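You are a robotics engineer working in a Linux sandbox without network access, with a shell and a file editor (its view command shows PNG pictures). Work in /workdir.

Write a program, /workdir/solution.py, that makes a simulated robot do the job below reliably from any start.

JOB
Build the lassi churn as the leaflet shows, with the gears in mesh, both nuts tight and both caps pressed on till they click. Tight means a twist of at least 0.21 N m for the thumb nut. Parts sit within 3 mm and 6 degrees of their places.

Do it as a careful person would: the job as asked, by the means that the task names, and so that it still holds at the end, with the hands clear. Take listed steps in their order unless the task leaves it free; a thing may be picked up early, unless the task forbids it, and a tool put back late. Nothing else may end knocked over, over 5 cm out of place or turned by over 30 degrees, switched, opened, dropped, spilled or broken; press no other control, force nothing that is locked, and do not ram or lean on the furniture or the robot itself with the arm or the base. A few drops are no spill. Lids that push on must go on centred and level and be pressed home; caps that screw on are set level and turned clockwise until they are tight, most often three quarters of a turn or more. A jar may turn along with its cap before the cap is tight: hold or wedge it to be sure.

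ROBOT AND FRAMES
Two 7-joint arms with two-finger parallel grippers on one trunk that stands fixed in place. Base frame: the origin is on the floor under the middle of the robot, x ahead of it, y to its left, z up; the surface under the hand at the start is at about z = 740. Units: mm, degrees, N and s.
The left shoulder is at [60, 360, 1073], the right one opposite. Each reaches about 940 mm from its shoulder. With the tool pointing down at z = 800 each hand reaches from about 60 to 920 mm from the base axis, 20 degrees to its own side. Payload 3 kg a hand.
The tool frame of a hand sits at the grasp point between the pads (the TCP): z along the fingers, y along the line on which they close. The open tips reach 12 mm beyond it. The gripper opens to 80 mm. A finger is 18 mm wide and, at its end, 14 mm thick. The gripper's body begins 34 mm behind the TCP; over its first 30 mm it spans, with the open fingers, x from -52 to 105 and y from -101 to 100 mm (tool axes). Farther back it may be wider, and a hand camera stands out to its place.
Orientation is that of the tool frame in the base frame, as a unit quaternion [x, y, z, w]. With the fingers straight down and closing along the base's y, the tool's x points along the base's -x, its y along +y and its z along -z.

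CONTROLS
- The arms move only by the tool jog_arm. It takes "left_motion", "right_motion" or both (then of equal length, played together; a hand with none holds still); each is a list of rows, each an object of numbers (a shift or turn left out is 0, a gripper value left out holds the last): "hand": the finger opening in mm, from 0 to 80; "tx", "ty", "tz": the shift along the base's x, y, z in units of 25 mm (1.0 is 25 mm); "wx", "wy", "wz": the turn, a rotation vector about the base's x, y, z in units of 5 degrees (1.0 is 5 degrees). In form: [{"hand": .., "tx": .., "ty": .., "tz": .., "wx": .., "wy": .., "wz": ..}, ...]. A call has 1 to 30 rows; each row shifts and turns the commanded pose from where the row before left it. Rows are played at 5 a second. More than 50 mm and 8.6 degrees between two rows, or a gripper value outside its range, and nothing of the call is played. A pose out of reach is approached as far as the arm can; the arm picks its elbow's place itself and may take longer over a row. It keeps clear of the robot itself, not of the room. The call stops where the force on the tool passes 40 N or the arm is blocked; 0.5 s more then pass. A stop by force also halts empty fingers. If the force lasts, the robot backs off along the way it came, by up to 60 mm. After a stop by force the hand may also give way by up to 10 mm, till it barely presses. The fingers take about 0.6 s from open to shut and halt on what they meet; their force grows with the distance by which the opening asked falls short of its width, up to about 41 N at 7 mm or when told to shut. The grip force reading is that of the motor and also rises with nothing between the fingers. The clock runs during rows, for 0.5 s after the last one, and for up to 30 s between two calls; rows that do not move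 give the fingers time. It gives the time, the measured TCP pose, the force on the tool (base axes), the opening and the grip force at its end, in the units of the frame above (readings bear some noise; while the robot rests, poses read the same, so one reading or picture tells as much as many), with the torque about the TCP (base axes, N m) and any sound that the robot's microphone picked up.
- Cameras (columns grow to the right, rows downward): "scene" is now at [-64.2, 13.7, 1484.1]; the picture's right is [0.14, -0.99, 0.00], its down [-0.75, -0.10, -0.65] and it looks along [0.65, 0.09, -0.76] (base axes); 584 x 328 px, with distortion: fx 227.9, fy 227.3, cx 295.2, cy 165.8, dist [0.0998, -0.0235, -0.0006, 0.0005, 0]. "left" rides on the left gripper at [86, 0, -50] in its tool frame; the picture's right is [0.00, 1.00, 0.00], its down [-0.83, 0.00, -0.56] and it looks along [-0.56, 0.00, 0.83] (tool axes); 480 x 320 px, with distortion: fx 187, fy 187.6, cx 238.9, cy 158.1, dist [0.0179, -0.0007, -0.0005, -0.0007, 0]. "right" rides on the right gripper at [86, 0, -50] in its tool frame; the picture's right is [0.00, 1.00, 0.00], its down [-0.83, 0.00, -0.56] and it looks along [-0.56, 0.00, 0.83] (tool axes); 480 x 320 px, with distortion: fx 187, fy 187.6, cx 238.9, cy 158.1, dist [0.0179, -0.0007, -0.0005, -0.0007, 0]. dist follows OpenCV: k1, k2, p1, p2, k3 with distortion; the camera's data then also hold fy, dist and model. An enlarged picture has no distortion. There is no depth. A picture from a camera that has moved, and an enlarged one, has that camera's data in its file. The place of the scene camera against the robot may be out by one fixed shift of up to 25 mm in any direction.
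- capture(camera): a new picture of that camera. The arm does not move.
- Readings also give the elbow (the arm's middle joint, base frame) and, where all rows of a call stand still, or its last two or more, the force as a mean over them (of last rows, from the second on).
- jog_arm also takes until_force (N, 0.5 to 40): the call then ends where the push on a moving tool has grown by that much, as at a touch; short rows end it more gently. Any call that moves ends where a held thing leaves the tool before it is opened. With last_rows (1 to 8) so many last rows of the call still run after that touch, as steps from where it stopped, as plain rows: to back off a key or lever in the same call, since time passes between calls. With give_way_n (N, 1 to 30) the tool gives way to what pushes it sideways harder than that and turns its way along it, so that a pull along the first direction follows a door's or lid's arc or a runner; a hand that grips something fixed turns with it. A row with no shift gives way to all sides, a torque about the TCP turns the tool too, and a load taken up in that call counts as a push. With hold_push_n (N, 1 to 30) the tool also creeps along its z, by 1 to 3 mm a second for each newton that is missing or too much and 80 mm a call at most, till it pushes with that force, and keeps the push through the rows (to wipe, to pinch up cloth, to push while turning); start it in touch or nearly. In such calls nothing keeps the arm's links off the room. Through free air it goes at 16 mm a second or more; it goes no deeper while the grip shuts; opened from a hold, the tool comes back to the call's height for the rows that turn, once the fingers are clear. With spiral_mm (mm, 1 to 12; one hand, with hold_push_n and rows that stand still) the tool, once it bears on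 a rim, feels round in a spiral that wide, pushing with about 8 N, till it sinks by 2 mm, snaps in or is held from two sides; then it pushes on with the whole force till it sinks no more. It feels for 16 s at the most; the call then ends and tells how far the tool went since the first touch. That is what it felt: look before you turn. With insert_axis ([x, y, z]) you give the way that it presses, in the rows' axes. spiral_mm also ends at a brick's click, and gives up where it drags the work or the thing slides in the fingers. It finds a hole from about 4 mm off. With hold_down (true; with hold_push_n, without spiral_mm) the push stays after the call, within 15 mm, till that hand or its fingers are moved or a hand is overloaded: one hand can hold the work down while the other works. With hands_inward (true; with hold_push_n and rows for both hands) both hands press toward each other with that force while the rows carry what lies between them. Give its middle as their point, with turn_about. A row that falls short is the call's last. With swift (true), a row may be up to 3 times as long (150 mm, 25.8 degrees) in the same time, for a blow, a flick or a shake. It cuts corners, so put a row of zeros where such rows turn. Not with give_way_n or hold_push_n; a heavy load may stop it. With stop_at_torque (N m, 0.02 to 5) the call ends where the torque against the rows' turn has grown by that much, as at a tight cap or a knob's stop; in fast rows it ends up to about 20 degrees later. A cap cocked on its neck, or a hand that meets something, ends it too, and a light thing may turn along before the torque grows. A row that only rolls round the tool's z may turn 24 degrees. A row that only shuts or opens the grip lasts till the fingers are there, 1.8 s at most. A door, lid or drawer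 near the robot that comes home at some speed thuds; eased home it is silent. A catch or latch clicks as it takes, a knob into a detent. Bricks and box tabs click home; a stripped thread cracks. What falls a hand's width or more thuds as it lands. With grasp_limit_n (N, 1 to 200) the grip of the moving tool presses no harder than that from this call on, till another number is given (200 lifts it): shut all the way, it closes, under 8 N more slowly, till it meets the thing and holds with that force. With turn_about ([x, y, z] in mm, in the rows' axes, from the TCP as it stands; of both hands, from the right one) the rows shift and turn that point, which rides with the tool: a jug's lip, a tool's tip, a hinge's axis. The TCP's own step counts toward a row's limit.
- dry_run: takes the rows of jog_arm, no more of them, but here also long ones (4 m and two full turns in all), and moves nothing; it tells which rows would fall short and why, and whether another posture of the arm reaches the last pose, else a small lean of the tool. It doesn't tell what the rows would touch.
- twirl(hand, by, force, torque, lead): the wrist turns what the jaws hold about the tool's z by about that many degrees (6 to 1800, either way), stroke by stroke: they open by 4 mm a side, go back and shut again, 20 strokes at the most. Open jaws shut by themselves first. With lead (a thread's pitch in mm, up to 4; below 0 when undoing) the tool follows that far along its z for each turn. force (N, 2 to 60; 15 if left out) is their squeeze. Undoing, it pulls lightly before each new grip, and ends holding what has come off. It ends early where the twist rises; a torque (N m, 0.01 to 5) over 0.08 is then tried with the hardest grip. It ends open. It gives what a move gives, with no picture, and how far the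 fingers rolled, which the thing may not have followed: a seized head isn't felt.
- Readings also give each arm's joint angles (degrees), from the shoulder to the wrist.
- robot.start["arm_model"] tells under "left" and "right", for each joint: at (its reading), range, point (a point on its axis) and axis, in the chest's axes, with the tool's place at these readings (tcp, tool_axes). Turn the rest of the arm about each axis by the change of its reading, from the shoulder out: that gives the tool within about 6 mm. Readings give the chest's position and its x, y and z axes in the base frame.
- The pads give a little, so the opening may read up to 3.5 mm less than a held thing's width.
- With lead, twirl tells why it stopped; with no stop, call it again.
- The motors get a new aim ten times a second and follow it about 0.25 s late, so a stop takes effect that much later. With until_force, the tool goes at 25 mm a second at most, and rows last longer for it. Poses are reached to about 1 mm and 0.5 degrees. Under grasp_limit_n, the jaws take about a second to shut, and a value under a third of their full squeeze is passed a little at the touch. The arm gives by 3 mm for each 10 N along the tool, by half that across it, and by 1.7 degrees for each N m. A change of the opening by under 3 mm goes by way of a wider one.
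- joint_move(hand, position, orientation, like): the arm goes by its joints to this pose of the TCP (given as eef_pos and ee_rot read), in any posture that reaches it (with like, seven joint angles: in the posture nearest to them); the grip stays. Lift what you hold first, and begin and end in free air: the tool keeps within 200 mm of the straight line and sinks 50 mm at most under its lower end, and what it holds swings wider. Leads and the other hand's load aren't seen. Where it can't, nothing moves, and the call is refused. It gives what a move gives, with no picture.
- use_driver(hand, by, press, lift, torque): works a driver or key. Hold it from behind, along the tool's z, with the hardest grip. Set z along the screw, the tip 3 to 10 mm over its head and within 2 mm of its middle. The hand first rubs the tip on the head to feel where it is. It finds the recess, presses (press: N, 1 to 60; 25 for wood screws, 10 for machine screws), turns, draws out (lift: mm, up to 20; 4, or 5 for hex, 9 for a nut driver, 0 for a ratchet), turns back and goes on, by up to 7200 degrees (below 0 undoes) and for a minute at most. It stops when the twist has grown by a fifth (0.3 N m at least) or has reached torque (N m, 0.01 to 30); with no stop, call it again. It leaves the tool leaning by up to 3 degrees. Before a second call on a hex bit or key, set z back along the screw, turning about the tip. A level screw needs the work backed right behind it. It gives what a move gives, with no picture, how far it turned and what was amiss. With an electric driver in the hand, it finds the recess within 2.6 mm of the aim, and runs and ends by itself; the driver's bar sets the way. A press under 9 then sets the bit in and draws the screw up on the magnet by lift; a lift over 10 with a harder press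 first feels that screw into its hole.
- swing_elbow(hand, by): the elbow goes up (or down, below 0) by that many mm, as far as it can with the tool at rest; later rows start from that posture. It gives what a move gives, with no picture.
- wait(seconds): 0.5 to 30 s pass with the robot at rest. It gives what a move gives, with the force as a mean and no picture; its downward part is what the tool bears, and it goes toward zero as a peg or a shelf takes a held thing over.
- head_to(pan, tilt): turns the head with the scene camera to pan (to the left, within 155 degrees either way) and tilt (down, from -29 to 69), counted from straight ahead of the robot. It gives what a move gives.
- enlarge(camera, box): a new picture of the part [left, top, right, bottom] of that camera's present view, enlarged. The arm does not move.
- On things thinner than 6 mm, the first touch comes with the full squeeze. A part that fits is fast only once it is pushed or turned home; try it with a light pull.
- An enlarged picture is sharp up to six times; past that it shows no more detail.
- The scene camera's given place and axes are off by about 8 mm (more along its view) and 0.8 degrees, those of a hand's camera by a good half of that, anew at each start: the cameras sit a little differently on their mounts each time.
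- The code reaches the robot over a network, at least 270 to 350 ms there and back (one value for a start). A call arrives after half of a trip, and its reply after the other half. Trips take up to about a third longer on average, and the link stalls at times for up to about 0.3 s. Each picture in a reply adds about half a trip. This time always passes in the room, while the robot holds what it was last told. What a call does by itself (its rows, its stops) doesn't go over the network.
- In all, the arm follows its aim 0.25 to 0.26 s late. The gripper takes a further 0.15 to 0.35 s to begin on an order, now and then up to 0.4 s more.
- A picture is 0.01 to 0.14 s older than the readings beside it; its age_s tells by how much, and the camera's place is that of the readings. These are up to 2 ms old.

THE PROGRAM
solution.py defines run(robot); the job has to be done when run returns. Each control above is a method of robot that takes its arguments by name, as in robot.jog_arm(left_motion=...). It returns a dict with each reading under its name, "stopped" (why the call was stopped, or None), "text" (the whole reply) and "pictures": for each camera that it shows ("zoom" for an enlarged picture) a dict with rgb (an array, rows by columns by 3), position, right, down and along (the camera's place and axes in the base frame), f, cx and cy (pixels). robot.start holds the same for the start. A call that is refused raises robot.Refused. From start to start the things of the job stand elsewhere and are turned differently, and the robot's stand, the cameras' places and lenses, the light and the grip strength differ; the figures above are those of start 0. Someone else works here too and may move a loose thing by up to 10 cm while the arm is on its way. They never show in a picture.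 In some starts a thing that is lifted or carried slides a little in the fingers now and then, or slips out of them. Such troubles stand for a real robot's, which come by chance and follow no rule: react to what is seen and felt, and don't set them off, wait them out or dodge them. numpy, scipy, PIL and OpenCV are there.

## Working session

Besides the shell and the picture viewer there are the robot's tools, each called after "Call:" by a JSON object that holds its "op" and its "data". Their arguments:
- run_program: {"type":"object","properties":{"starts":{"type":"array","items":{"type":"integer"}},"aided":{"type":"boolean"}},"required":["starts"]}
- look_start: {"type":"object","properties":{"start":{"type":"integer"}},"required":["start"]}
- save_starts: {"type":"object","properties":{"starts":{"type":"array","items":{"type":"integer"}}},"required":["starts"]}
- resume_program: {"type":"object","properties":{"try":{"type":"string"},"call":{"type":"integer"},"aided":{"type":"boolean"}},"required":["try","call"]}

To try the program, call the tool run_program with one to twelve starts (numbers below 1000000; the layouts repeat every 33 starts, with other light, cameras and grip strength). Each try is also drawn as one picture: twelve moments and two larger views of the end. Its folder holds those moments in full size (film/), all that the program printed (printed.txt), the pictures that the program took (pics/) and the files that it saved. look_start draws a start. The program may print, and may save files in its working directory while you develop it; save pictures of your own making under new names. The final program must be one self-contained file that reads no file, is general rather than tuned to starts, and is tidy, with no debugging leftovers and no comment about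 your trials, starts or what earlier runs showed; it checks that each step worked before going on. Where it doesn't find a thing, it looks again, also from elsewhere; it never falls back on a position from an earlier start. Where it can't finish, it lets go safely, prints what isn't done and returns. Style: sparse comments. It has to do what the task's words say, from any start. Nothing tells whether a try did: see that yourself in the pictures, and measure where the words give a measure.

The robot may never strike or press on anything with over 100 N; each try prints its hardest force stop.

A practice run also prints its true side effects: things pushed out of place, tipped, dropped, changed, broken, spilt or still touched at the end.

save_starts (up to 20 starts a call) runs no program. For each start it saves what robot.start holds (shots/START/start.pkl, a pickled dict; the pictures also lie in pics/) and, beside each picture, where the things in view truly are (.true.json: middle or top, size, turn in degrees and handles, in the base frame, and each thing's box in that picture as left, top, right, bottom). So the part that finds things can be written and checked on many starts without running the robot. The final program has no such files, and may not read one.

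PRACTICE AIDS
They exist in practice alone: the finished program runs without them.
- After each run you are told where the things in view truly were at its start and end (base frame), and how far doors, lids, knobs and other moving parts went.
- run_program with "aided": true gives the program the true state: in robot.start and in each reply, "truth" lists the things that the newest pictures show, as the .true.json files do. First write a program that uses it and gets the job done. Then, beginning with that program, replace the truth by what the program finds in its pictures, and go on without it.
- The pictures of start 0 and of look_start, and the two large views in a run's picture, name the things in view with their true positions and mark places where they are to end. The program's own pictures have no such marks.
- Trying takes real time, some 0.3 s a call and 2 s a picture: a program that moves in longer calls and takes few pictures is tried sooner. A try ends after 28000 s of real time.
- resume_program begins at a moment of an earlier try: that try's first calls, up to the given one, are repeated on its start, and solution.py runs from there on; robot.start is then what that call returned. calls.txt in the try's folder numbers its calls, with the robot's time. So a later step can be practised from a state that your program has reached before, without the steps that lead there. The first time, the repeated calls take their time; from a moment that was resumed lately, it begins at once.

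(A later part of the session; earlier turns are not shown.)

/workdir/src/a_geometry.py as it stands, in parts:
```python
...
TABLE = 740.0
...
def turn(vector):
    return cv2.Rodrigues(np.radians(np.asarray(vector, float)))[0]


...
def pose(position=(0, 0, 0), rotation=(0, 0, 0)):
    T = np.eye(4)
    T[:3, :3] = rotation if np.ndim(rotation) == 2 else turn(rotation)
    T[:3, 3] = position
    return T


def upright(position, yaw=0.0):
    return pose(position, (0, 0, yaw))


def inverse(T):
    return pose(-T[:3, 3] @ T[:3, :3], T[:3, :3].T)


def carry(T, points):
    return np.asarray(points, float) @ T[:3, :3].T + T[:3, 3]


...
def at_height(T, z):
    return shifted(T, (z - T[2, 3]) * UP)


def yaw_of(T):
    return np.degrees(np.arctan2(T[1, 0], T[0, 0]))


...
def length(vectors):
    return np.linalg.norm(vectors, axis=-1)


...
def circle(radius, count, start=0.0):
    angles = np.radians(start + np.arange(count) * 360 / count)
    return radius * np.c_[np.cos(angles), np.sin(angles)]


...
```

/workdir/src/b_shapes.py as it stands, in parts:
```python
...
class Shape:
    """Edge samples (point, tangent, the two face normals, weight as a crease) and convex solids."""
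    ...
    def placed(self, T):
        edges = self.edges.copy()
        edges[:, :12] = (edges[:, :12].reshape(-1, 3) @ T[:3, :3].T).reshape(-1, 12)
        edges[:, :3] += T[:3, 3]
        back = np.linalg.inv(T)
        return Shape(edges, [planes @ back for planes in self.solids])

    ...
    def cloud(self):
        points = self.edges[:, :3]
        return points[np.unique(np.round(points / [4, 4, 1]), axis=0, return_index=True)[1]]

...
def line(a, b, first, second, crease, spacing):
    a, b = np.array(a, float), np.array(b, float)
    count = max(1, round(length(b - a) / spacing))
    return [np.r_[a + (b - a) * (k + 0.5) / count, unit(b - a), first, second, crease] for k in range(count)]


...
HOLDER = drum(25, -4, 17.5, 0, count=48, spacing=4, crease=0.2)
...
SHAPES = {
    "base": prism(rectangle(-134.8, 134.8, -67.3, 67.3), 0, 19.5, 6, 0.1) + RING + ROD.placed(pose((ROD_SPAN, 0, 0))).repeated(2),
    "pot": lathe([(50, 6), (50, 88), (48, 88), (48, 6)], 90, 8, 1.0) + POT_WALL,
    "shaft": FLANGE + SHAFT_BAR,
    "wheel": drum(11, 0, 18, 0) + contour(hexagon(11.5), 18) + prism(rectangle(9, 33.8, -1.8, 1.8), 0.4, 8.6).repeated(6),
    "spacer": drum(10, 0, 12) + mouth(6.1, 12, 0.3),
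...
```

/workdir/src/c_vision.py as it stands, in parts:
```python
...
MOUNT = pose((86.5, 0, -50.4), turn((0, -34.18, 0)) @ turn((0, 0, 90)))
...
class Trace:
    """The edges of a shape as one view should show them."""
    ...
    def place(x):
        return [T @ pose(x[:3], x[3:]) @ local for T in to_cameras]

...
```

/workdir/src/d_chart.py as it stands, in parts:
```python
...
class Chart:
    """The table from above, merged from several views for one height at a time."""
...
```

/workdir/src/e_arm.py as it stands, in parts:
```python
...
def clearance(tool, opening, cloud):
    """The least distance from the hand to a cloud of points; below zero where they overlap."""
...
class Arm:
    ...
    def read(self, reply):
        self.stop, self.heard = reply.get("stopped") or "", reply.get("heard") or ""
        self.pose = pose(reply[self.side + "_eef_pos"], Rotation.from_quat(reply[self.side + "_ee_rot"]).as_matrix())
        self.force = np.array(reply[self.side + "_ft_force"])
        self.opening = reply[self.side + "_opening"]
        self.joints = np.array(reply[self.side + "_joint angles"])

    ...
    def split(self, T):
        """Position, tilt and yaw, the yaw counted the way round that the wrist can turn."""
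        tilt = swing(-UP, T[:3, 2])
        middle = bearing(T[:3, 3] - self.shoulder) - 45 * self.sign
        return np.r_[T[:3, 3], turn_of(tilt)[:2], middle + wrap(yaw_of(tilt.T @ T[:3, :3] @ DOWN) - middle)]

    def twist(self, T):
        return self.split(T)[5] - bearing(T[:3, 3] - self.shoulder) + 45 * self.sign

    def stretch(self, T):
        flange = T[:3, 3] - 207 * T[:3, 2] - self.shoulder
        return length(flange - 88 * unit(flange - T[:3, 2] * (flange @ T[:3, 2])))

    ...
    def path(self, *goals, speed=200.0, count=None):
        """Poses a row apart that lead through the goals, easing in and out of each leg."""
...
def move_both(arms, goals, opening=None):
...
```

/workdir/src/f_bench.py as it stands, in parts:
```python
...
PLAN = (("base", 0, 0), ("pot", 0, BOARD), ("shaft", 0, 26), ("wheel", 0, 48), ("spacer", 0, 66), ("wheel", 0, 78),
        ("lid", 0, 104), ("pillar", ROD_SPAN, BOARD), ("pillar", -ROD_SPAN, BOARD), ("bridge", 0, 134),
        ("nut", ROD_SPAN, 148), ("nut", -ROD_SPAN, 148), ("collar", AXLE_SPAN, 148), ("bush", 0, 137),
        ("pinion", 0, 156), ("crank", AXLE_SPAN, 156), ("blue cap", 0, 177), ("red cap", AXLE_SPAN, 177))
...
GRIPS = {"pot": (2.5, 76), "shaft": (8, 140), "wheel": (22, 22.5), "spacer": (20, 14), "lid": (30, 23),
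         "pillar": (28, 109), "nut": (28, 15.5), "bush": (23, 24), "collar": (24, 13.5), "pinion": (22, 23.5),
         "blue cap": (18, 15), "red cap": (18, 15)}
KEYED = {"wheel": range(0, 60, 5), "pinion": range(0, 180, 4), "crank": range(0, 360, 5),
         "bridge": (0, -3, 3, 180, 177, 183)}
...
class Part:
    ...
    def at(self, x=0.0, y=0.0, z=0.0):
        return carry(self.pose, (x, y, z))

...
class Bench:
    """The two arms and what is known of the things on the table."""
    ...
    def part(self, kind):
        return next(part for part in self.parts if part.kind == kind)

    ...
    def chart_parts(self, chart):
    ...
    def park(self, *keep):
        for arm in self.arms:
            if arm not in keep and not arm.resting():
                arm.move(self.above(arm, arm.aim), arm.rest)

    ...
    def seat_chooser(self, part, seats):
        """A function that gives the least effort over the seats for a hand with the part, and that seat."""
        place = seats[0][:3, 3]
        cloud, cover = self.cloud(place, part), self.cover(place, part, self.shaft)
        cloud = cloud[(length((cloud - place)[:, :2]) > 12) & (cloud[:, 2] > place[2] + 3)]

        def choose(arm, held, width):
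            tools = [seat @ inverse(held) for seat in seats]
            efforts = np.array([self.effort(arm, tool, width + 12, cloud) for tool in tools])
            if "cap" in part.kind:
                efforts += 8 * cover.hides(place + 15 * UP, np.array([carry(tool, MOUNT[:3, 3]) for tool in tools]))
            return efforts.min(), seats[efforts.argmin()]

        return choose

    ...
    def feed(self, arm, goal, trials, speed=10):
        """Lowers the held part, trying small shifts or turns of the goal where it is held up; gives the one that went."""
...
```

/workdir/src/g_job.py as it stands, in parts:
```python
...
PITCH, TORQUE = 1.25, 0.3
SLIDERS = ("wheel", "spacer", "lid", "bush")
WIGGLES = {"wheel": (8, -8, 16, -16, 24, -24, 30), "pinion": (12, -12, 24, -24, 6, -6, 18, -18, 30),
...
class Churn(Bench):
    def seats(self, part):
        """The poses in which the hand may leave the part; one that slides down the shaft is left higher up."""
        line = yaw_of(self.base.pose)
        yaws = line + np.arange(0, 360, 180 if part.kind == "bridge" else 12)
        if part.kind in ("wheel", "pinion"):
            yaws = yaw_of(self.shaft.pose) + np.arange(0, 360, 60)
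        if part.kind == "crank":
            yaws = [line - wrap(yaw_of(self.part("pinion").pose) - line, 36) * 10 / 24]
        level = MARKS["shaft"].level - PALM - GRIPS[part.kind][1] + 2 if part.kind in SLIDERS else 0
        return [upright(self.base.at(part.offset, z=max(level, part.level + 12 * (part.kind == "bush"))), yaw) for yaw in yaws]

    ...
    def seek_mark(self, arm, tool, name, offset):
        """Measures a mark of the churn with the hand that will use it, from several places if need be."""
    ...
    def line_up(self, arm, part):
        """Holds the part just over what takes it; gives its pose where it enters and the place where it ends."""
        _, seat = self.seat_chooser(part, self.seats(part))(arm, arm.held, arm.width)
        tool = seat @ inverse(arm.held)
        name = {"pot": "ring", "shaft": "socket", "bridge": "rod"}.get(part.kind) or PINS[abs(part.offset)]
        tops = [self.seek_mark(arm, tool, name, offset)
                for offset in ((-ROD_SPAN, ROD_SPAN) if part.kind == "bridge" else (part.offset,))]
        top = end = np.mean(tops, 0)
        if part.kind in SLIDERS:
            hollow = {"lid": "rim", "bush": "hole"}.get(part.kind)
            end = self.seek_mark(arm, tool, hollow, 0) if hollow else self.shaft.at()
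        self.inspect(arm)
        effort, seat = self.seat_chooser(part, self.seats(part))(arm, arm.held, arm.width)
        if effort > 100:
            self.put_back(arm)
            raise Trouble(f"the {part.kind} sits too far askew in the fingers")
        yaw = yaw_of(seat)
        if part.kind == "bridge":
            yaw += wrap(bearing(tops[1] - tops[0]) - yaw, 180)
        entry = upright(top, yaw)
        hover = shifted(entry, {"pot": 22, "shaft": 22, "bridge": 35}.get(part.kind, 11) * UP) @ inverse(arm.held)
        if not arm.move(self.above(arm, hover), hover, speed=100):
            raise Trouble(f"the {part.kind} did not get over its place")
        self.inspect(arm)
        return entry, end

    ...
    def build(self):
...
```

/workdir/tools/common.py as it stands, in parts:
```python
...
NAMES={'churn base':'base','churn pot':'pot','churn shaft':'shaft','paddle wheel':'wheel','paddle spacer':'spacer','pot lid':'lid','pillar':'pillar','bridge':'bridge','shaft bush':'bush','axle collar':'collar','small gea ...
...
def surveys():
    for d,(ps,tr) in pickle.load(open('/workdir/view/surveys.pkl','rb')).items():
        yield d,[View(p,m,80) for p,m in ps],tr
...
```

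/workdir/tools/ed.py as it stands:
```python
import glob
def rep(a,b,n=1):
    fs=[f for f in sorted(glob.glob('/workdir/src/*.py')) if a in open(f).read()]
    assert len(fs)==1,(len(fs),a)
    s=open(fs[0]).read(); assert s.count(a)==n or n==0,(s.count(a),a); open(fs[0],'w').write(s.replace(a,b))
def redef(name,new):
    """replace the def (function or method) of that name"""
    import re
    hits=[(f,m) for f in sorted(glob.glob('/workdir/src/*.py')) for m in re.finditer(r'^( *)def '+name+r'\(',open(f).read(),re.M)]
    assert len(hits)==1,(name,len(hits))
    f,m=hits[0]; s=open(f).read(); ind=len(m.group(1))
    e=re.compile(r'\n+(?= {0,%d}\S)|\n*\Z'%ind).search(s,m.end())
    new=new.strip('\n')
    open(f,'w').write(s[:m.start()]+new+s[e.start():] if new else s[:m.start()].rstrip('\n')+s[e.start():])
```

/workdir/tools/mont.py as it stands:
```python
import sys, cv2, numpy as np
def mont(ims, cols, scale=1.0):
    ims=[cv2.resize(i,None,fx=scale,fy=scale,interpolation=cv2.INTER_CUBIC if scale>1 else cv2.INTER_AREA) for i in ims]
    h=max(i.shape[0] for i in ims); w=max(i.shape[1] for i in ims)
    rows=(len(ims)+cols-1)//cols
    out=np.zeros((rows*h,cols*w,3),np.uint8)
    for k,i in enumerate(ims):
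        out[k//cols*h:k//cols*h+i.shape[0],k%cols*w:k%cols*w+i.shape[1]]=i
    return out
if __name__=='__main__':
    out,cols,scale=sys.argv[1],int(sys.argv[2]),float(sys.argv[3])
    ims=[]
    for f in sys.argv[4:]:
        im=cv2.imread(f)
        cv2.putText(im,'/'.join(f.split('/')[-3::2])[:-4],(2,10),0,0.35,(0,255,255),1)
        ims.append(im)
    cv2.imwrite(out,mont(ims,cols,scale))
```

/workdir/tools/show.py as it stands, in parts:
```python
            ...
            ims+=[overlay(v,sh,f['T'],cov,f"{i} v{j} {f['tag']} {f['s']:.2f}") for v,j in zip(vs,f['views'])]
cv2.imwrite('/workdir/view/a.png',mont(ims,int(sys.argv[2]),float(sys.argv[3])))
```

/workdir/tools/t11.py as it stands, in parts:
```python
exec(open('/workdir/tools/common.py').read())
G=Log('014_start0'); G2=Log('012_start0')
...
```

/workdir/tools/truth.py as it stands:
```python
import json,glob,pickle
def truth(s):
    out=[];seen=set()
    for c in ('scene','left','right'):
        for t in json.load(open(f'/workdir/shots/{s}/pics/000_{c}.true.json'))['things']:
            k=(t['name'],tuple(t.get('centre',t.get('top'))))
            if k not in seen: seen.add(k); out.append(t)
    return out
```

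```bash
cd /workdir && python3 - <<'E'
import sys; sys.path.insert(0,'tools')
from ed import *
rep('SLIDERS = ("wheel", "spacer", "lid", "bush")','SLIDERS = ("wheel", "spacer", "lid")\nHOLLOWS = {"lid": "rim", "bush": "hole"}')
rep('''[1] + 2 if part.kind in SLIDERS else 0
        return [upright(self.base.at(part.offset, z=max(level, part.level + 12 * (part.kind == "bush"))), yaw) for yaw in yaws]''',
'''[1] + 2 if part.kind in SLIDERS else part.level
        return [upright(self.base.at(part.offset, z=level), yaw) for yaw in yaws]''')
rep('''        if part.kind in SLIDERS:
            hollow = {"lid": "rim", "bush": "hole"}.get(part.kind)
            end = self.seek_mark(arm, tool, hollow, 0) if hollow else self.shaft.at()
''','''        if part.kind in HOLLOWS:
            end = self.seek_mark(arm, tool, HOLLOWS[part.kind], 0)
        elif part.kind in SLIDERS:
            end = self.shaft.at()
''')
rep('''        if part.kind in SLIDERS:
            goal = pose((*end[:2], goal[2, 3]), goal[:3, :3])
            goal = self.feed(''','''        if part.kind in (*SLIDERS, *HOLLOWS):
            goal = pose((*end[:2], goal[2, 3]), goal[:3, :3])
        if part.kind in SLIDERS:
            goal = self.feed(''')
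rep('"bush": (23, 24)','"bush": (23, 24.5)')
rep('(cloud[:, 2] > place[2] + 3)]','(cloud[:, 2] > place[2] + floor)]')
rep('''        place = seats[0][:3, 3]
''','''        place, floor = seats[0][:3, 3], 13 if part.kind == "bush" else 3
''')
E
cat > tools/mklay.py <<'E'
exec(open('/workdir/tools/common.py').read())
from truth import truth
out={}
for d,vs,tr in surveys():
    s=int(d.split('start')[-1]); b=Bench.__new__(Bench); b.parts=[Part(*e) for e in PLAN]; b.shaft=b.part('shaft'); b.leaflets=[]
    b.chart_parts(Chart(vs)); T=truth(s); P=[]
    for p in b.parts:
        t=min(T,key=lambda t:length(np.array(t['centre'][:2])-p.at()[:2])); ok=NAMES.get(t['name'])==p.kind
        P.append((p.pose,t['yaw'] if ok and p.kind in KEYED else yaw_of(p.pose)))
        if not ok and 'cap' not in p.kind: print(s,p.kind,'?')
    out[s]=(P,b.leaflets); print(s,[t['foot_top_z'][0] for t in T][:1],end=' ')
pickle.dump(out,open('/workdir/view/layouts.pkl','wb'))
E
cat > tools/mock.py <<'E'
"""mock.py starts... : kinematic dry run with clearance report"""
exec(open('/workdir/tools/common.py').read())
np.set_printoptions(precision=0)
LAY=pickle.load(open('/workdir/view/layouts.pkl','rb')); V='-v' in sys.argv
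def note(*a,quiet=False):
    if V or a[0]=='TROUBLE' or a[0]=='grasp' and a[-1]>28 or a[0]=='   vantage' and a[1]>7: print(' ',*a,CUR[0] if a[0]!='grasp' else '')
def log_view(*a): pass
CUR=['']
def checkpoint(b): CUR[0]=[p.kind for p in b.parts if not p.fitted][0]
def restore(b): return True
def locate(views,shape,guess,*a,**k):
    f=sys._getframe(1); p=f.f_locals.get('part')
    if f.f_code.co_name=='sight' and p.kind in KEYED: guess=upright(guess[:3,3],p.true_yaw)
    v=views[-1]; tr=Trace(v,shape,inverse(v.camera)@guess,(v.fingers+(k.get('cover') or (a[4] if len(a)>4 else None) or Shape())).placed(inverse(guess)))
    if tr.weight.sum()<13: print('  few edges',f.f_code.co_name,CUR[0],round(tr.weight.sum()))
    return guess,.9
class R:
    class Refused(Exception): pass
    def __init__(s,n):
        s.start=pickle.load(open(f'/workdir/shots/{n}/start.pkl','rb')); s.st=dict(s.start); s.t=70; s.worst={}; s.calls=0
    def get(s,side): return pose(s.st[side+'_eef_pos'],Rotation.from_quat(s.st[side+'_ee_rot']).as_matrix())
    def put(s,arm,T):
        s.st[arm.side+'_eef_pos']=T[:3,3]; s.st[arm.side+'_ee_rot']=Rotation.from_matrix(T[:3,:3]).as_quat(); s.st[arm.side+'_joint angles']=[0]*6+[arm.sign*arm.twist(T)-45]
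    def bad(s,key,v): s.worst[CUR[0],key]=min(s.worst.get((CUR[0],key),99),round(float(v)))
    def jog_arm(s,**k):
        s.st.pop('heard',None); s.st['stopped']=None; s.calls+=1
        for arm in s.b.arms:
            rows=k.get(arm.side+'_motion',[]); T=s.get(arm.side); s.t+=.2*len(rows)+(1.2 if rows else 0)
            for r in rows:
                d=25*np.array([r['tx'],r['ty'],r['tz']]); w=5*np.array([r['wx'],r['wy'],r['wz']]); assert length(d)<50 and length(w)<8.6,(d,w)
                T=pose(T[:3,3]+d,turn(w)@T[:3,:3])
                if 'hand' in r:
                    f=sys._getframe(3); s.st[arm.side+'_opening']=r['hand'] or f.f_locals['hold'].width
                if arm.stretch(T)>712: s.bad('stretch',712-arm.stretch(T))
                if arm.stretch(T)<225: s.bad('fold',arm.stretch(T)-225)
                if abs(arm.twist(T))>155: s.bad('twist',155-abs(arm.twist(T)))
                cur=[p for p in s.b.parts if not p.fitted][:1]
                cl=s.b.cloud(T[:3,3],arm.load,*cur); cl=cl[length((cl-T[:3,3])[:,:2])>(0 if length(d)>25 else 34)]
                c=clearance(T,s.st[arm.side+'_opening'],cl)
                if c<8: s.bad('hand',c)
            s.put(arm,T)
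        if sys._getframe(3).f_code.co_name=='press': s.st['heard']='snap'
        return dict(s.st)
    def twirl(s,hand,**k):
        arm=s.b.arms[hand=='right']; s.put(arm,at_height(s.get(hand),TABLE+148+15.5)); s.t+=170
        return dict(s.st,stopped='the twist at the wrist rose to the torque asked for')
    def enlarge(s,camera,box):
        C=s.get(camera)@MOUNT; z=480/(box[2]-box[0]); s.t+=.55; s.calls+=1
        return dict(s.st,pictures=dict(zoom=dict(rgb=np.zeros((320,480,3),np.uint8),f=187.3*z,cx=(239-box[0])*z,cy=(158-box[1])*z,position=C[:3,3],right=C[:3,0],down=C[:3,1],along=C[:3,2])))
for n in [int(a) for a in sys.argv[1:] if a[0]!='-']:
    t=time.time(); r=R(n); b=r.b=Churn(r); P,b.leaflets=LAY[n]; print('start',n)
    for p,(T,y) in zip(b.parts,P): p.pose,p.true_yaw=T,y
    b.holder=b.shaft.pose; b.base.fitted=True; b.done=1; CUR[0]='init'
    move_both(b.arms,[a.rest for a in b.arms]); r.worst={}
    try: b.build(); b.park()
    except Trouble as e: print('  FAILED',e)
    print('  time',round(r.t),'calls',r.calls,'cpu',round(time.time()-t),' '.join(f'{k[0]}/{k[1]}:{v}' for k,v in r.worst.items()))
E
time python3 tools/mklay.py && python3 tools/mock.py 0
```

```text
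0 [740.0] 11 [740.0] 18 [740.0] 5 [740.0] 1 [740.0] 10 [740.0] 12 [740.0] 13 [740.0] 14 [740.0] 2 [740.0] 3 [740.0] 4 [740.0] 6 [740.0] 7 [740.0] 8 [740.0] 9 [740.0] start 0
real	1m59.477s
user	1m50.912s
sys	0m3.404s
Traceback (most recent call last):
  File "/workdir/tools/mock.py", line 54, in <module>
    move_both(b.arms,[a.rest for a in b.arms]); r.worst={}
    ~~~~~~~~~^^^^^^^^^^^^^^^^^^^^^^^^^^^^^^^^^
  File "/workdir/src/e_arm.py", line 172, in move_both
    reply = arms[0].robot.jog_arm(**left, **right)
  File "/workdir/tools/mock.py", line 42, in jog_arm
    if sys._getframe(3).f_code.co_name=='press': s.st['heard']='snap'
       ~~~~~~~~~~~~~^^^
ValueError: call stack is not deep enough
```

```bash
cd /workdir && sed -i "s/if sys._getframe(3).f_code.co_name=='press'/if k.get('until_force',0)>20/" tools/mock.py && export OMP_NUM_THREADS=1 && (python3 tools/mock.py 0 1 2 3 4 5 6 7 > /tmp/m1 2>&1 & python3 tools/mock.py 8 9 10 11 12 13 14 18 > /tmp/m2 2>&1; wait; cat /tmp/m1 /tmp/m2 | cut -c1-220)
```

```text
start 0
  time 1057 calls 326 cpu 33 bridge/hand:7
start 1
  time 1052 calls 324 cpu 29 bridge/hand:8
start 2
  grasp bridge left [709.  91. 773.   0.   0. -38.] 10 29.7 
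  grasp collar right [ 615. -113.  756.   23.    8.  110.] 24 37.1 
  grasp collar right [ 615. -113.  756.   23.    8.  110.] 24 34.1 
  time 1049 calls 328 cpu 36 
start 3
  time 1038 calls 322 cpu 29 bridge/hand:4
start 4
  grasp bridge left [720. 166. 773.   0.   0. -18.] 10 29.6 
  time 1060 calls 327 cpu 31 pillar/stretch:-3
start 5
  TROUBLE no hand can get at the pillar pillar
  grasp pillar right [ 380. -650.  850.    0.  -12.   -0.] 28 32.3 
  grasp pillar right [ 380. -650.  850.    0.  -12.   -0.] 28 29.3 
  grasp bridge right [ 294. -650.  773.    0.    0.   70.] 10 29.4 
  grasp bridge right [ 241. -694.  756.   12.   -1.   87.] 36 29.4 
     vantage 7.8 [-60. 195.] bridge
  grasp nut right [ 424. -650.  757.    0.  -12.    0.] 28 32.3 
  grasp nut right [ 424. -650.  757.    0.  -12.    0.] 28 32.3 
  grasp crank right [ 150. -650.  766.    6.  -17.   20.] 22 36.9 
  grasp crank right [ 150. -650.  765.   -1.   12. -177.] 22 36.3 
  time 1148 calls 352 cpu 30 pillar/stretch:-5 nut/stretch:-34 crank/fold:-83 red cap/fold:-16
start 6
  time 1042 calls 325 cpu 34 pillar/stretch:-6
start 7
  TROUBLE no hand can get at the pillar pillar
  time 1139 calls 351 cpu 31 bridge/fold:-50 bridge/hand:8 pinion/fold:-52 crank/fold:-88 red cap/fold:-50
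start 8
  grasp bridge right [784. -70. 755.   0.   0.  90.] 36 34.4 
  grasp bridge right [784. -77. 773.   0.   0.  70.] 10 31.9 
  grasp crank right [ 912. -377.  766.   -8.  -23.  160.] 22 60.5 
  grasp crank right [ 932. -361.  784.  -13.  -34.  159.] 16.5 103.3 
  grasp red cap right [ 549. -203.  757.   24.   -4.   80.] 18 49.1 
  grasp red cap right [ 549. -203.  757.   24.   -4.   80.] 18 49.1 
  time 1031 calls 325 cpu 34 crank/hand:5 red cap/hand:5
start 9
  TROUBLE no hand can get at the collar collar
  grasp crank right [ 150. -650.  766.    6.  -17. -160.] 22 36.4 
  time 1109 calls 344 cpu 34 crank/fold:-83 red cap/fold:-17
start 10
  grasp bridge left [691. 151. 774.   3.   5. -28.] 10 37.3 
  grasp bridge left [690. 151. 774.   3.   5. -27.] 10 34.1 
  time 1054 calls 330 cpu 32 
start 11
  grasp pillar right [ 916. -336.  851.    4.  -24.   10.] 28 36.2 
  grasp pillar right [ 916. -336.  851.    4.  -24.   10.] 28 36.2 
  time 1036 calls 322 cpu 25 bridge/hand:4
start 12
  time 1048 calls 325 cpu 33 bridge/hand:4
start 13
  grasp spacer left [842. 421. 756. -21. -12. -60.] 20 48.3 
  grasp spacer left [842. 421. 756. -21. -12. -60.] 20 48.3 
  grasp wheel left [308. 448. 764.  -3.  18.  10.] 22 29.5 
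  grasp wheel left [308. 448. 764.  -3.  18.  11.] 22 29.6 
  time 1049 calls 328 cpu 31 nut/stretch:-28
start 14
  TROUBLE no hand can get at the pillar pillar
  grasp pillar right [ 380. -650.  850.    0.  -12.   -0.] 28 29.2 
  grasp bridge right [ 294. -650.  773.    0.    0.   70.] 10 29.3 
  grasp crank right [ 150. -650.  766.    6.  -17. -160.] 22 36.2 
  time 1151 calls 353 cpu 30 bridge/hand:7 nut/stretch:-19 pinion/fold:-5 crank/fold:-104 red cap/fold:-20
start 18
  grasp shaft left [878. 175. 886.  -6. -17. -20.] 8 28.2 
  grasp shaft left [878. 175. 886.  -6. -17. -20.] 8 28.2 
  grasp crank right [ 890. -257.  766.    0.  -18.    0.] 22 32.2 
  grasp crank right [ 890. -257.  766.   -3.  -18.   -9.] 22 33.9 
  grasp red cap left [ 792.   42.  756.    2.   -6. -160.] 18 29.4 
  time 1060 calls 326 cpu 32 bridge/hand:8
```

```bash
cd /workdir && cat > tools/plot.py <<'E'
exec(open('/workdir/tools/common.py').read())
LAY=pickle.load(open('/workdir/view/layouts.pkl','rb')); ims=[]
for n in map(int,sys.argv[1:]):
    P,L=LAY[n]; im=np.full((400,560,3),255,np.uint8); px=lambda p:(int((560-p[1])/2),int((1020-p[0])/2))
    for (k,_,_),(T,y) in zip(PLAN,P):
        for p in carry(upright(T[:3,3],y),(SHAPES[k]+(HOLDER if k=='shaft' else Shape())).cloud): cv2.circle(im,px(p),0,(0,0,220) if p[2]>790 else (90,90,90))
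        cv2.putText(im,k[:4],px(T[:2,3]+[-5,-18]),0,.36,(200,0,0))
    for x,y in L: cv2.line(im,px((x,y-210)),px((x,y+210)),(0,150,0),2)
    for sy in(360,-360): cv2.circle(im,px((60,sy)),395,(0,200,200))
    cv2.putText(im,str(n),(5,20),0,.7,0); ims.append(im)
cv2.imwrite('/workdir/view/a.png',mont(ims,3,1))
E
python3 tools/plot.py 5 7 8 9 14 13
```

```text
(no output)
```

View /workdir/view/a.png

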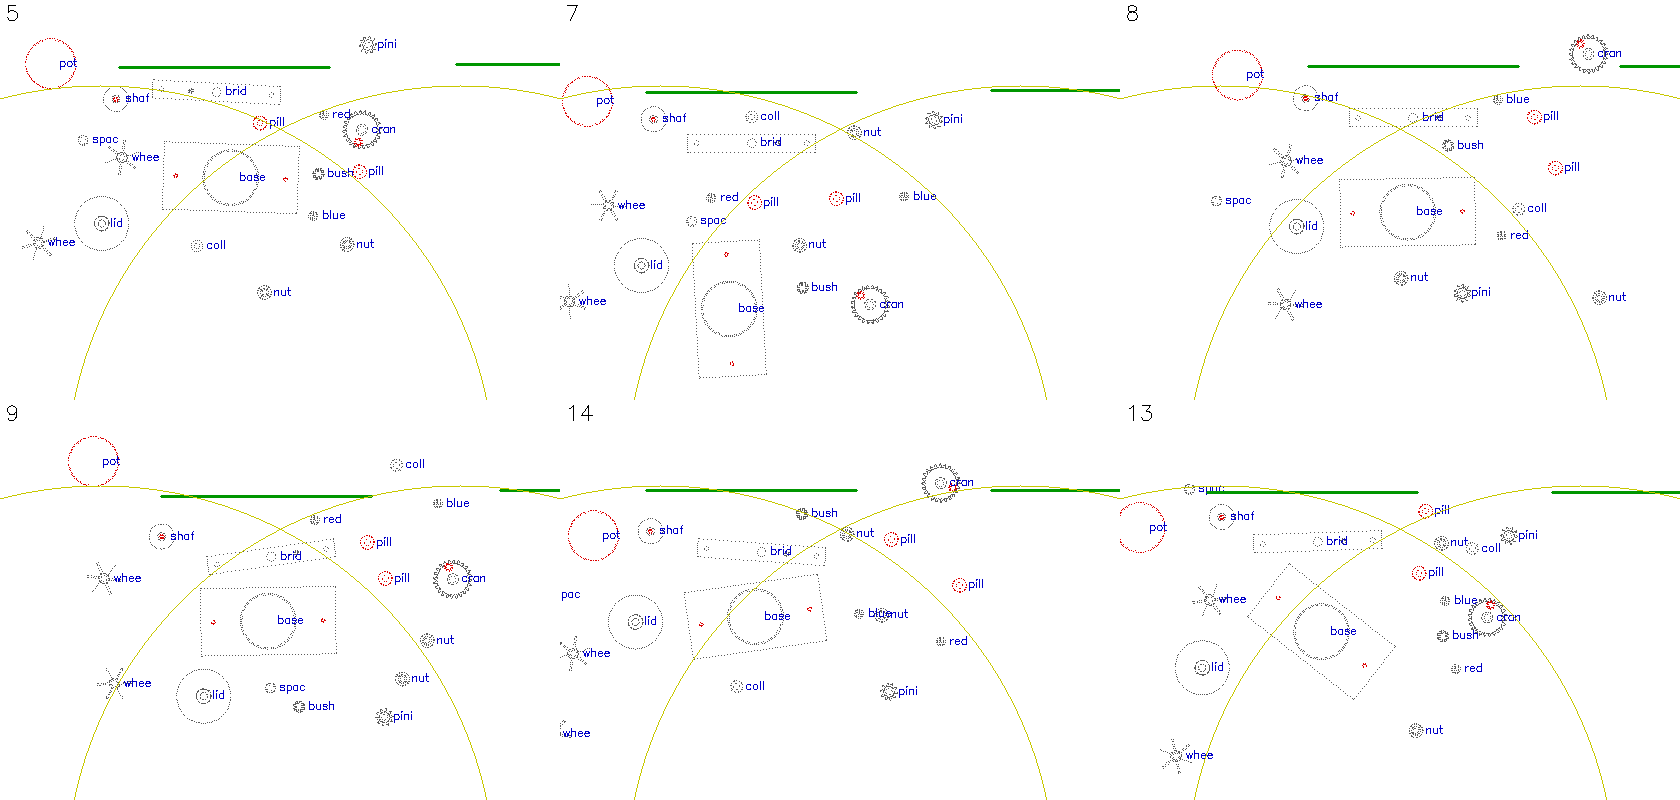

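```bash
cd /workdir && ls runs/014_start0/film runs/002_start1/pics | head -40; python3 - <<'E'
import cv2,glob,sys
sys.path.insert(0,'tools')
from mont import mont
fs=sorted(glob.glob('runs/014_start0/film/*.png'))
ims=[cv2.imread(f) for f in fs]; print([i.shape for i in ims][:3])
ims=[i[30:230,230:430] for i in ims if i.shape[1]==584][:8]
cv2.imwrite('view/a.png',mont(ims,4,1.7))
E
```

```text
runs/002_start1/pics:
000_left.json
000_left.png
000_right.json
000_right.png
000_scene.json
000_scene.png

runs/014_start0/film:
00_296s.png
01_331s.png
02_368s.png
03_414s.png
04_462s.png
05_524s.png
06_619s.png
07_695s.png
08_798s.png
09_885s.png
10_983s.png
11_1064s.png
[(400, 640, 3), (400, 640, 3), (400, 640, 3)]Traceback (most recent call last):
  File "<stdin>", line 7, in <module>
  File "/workdir/tools/mont.py", line 4, in mont
    h=max(i.shape[0] for i in ims); w=max(i.shape[1] for i in ims)
ValueError: max() iterable argument is empty
```

View /workdir/view/a.png

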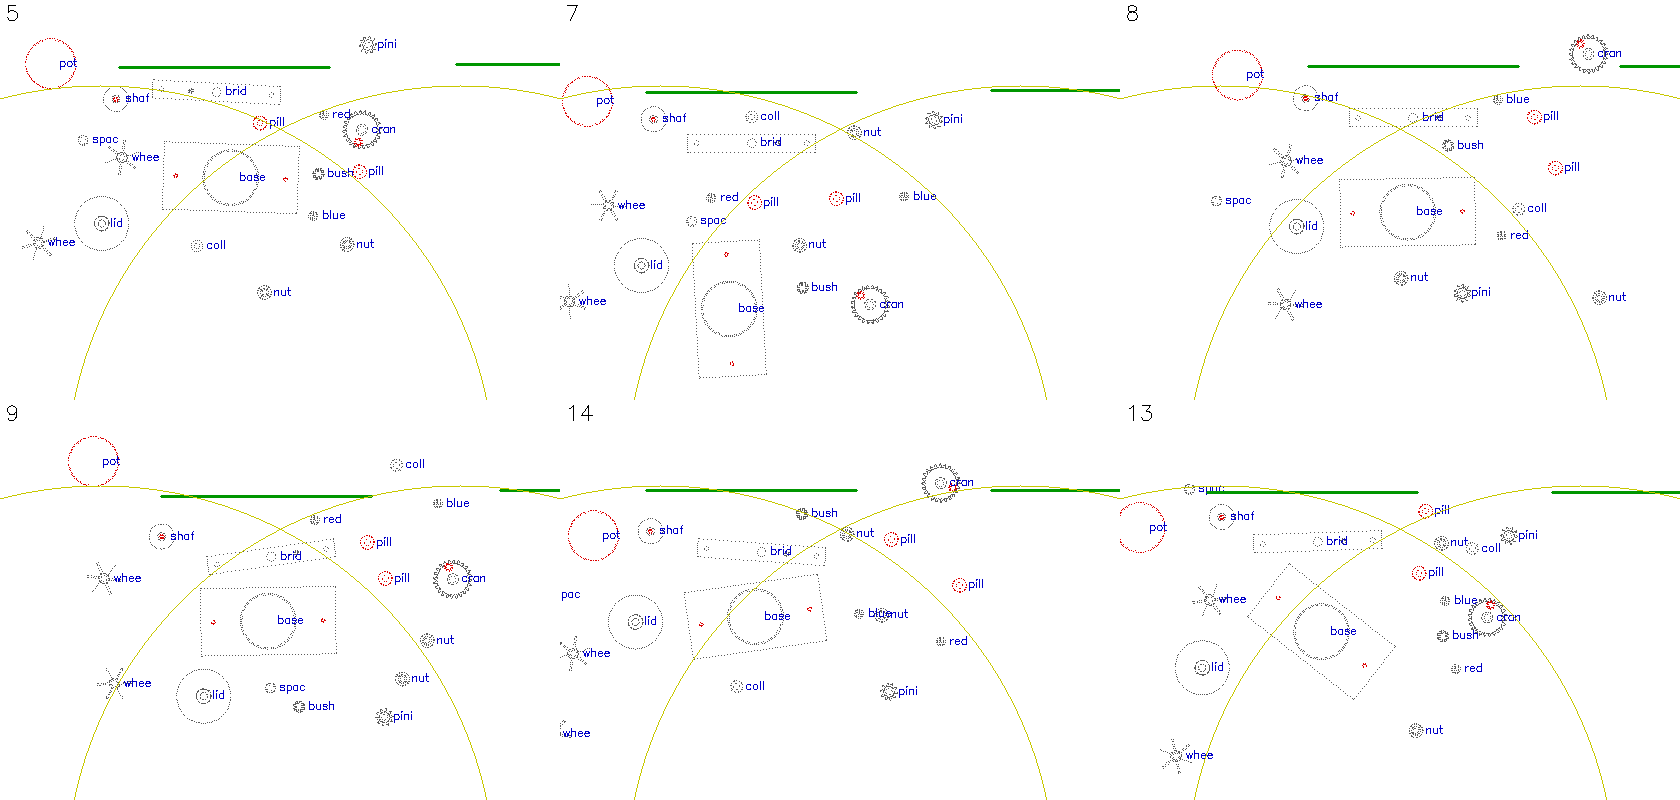

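```bash
cd /workdir && python3 - <<'E'
import cv2,glob,sys
sys.path.insert(0,'tools')
from mont import mont
a=cv2.imread('runs/014_start0/film/00_296s.png')[20:200,0:260]
b=cv2.imread('runs/014_start0/film/11_1064s.png')[60:240,240:500]
c=cv2.imread('shots/0/pics/000_scene.png')
cv2.imwrite('view/a.png',mont([a,b,c[0:180,100:360],c[0:180,324:584]],2,2.2))
E
```

```text
(no output)
```

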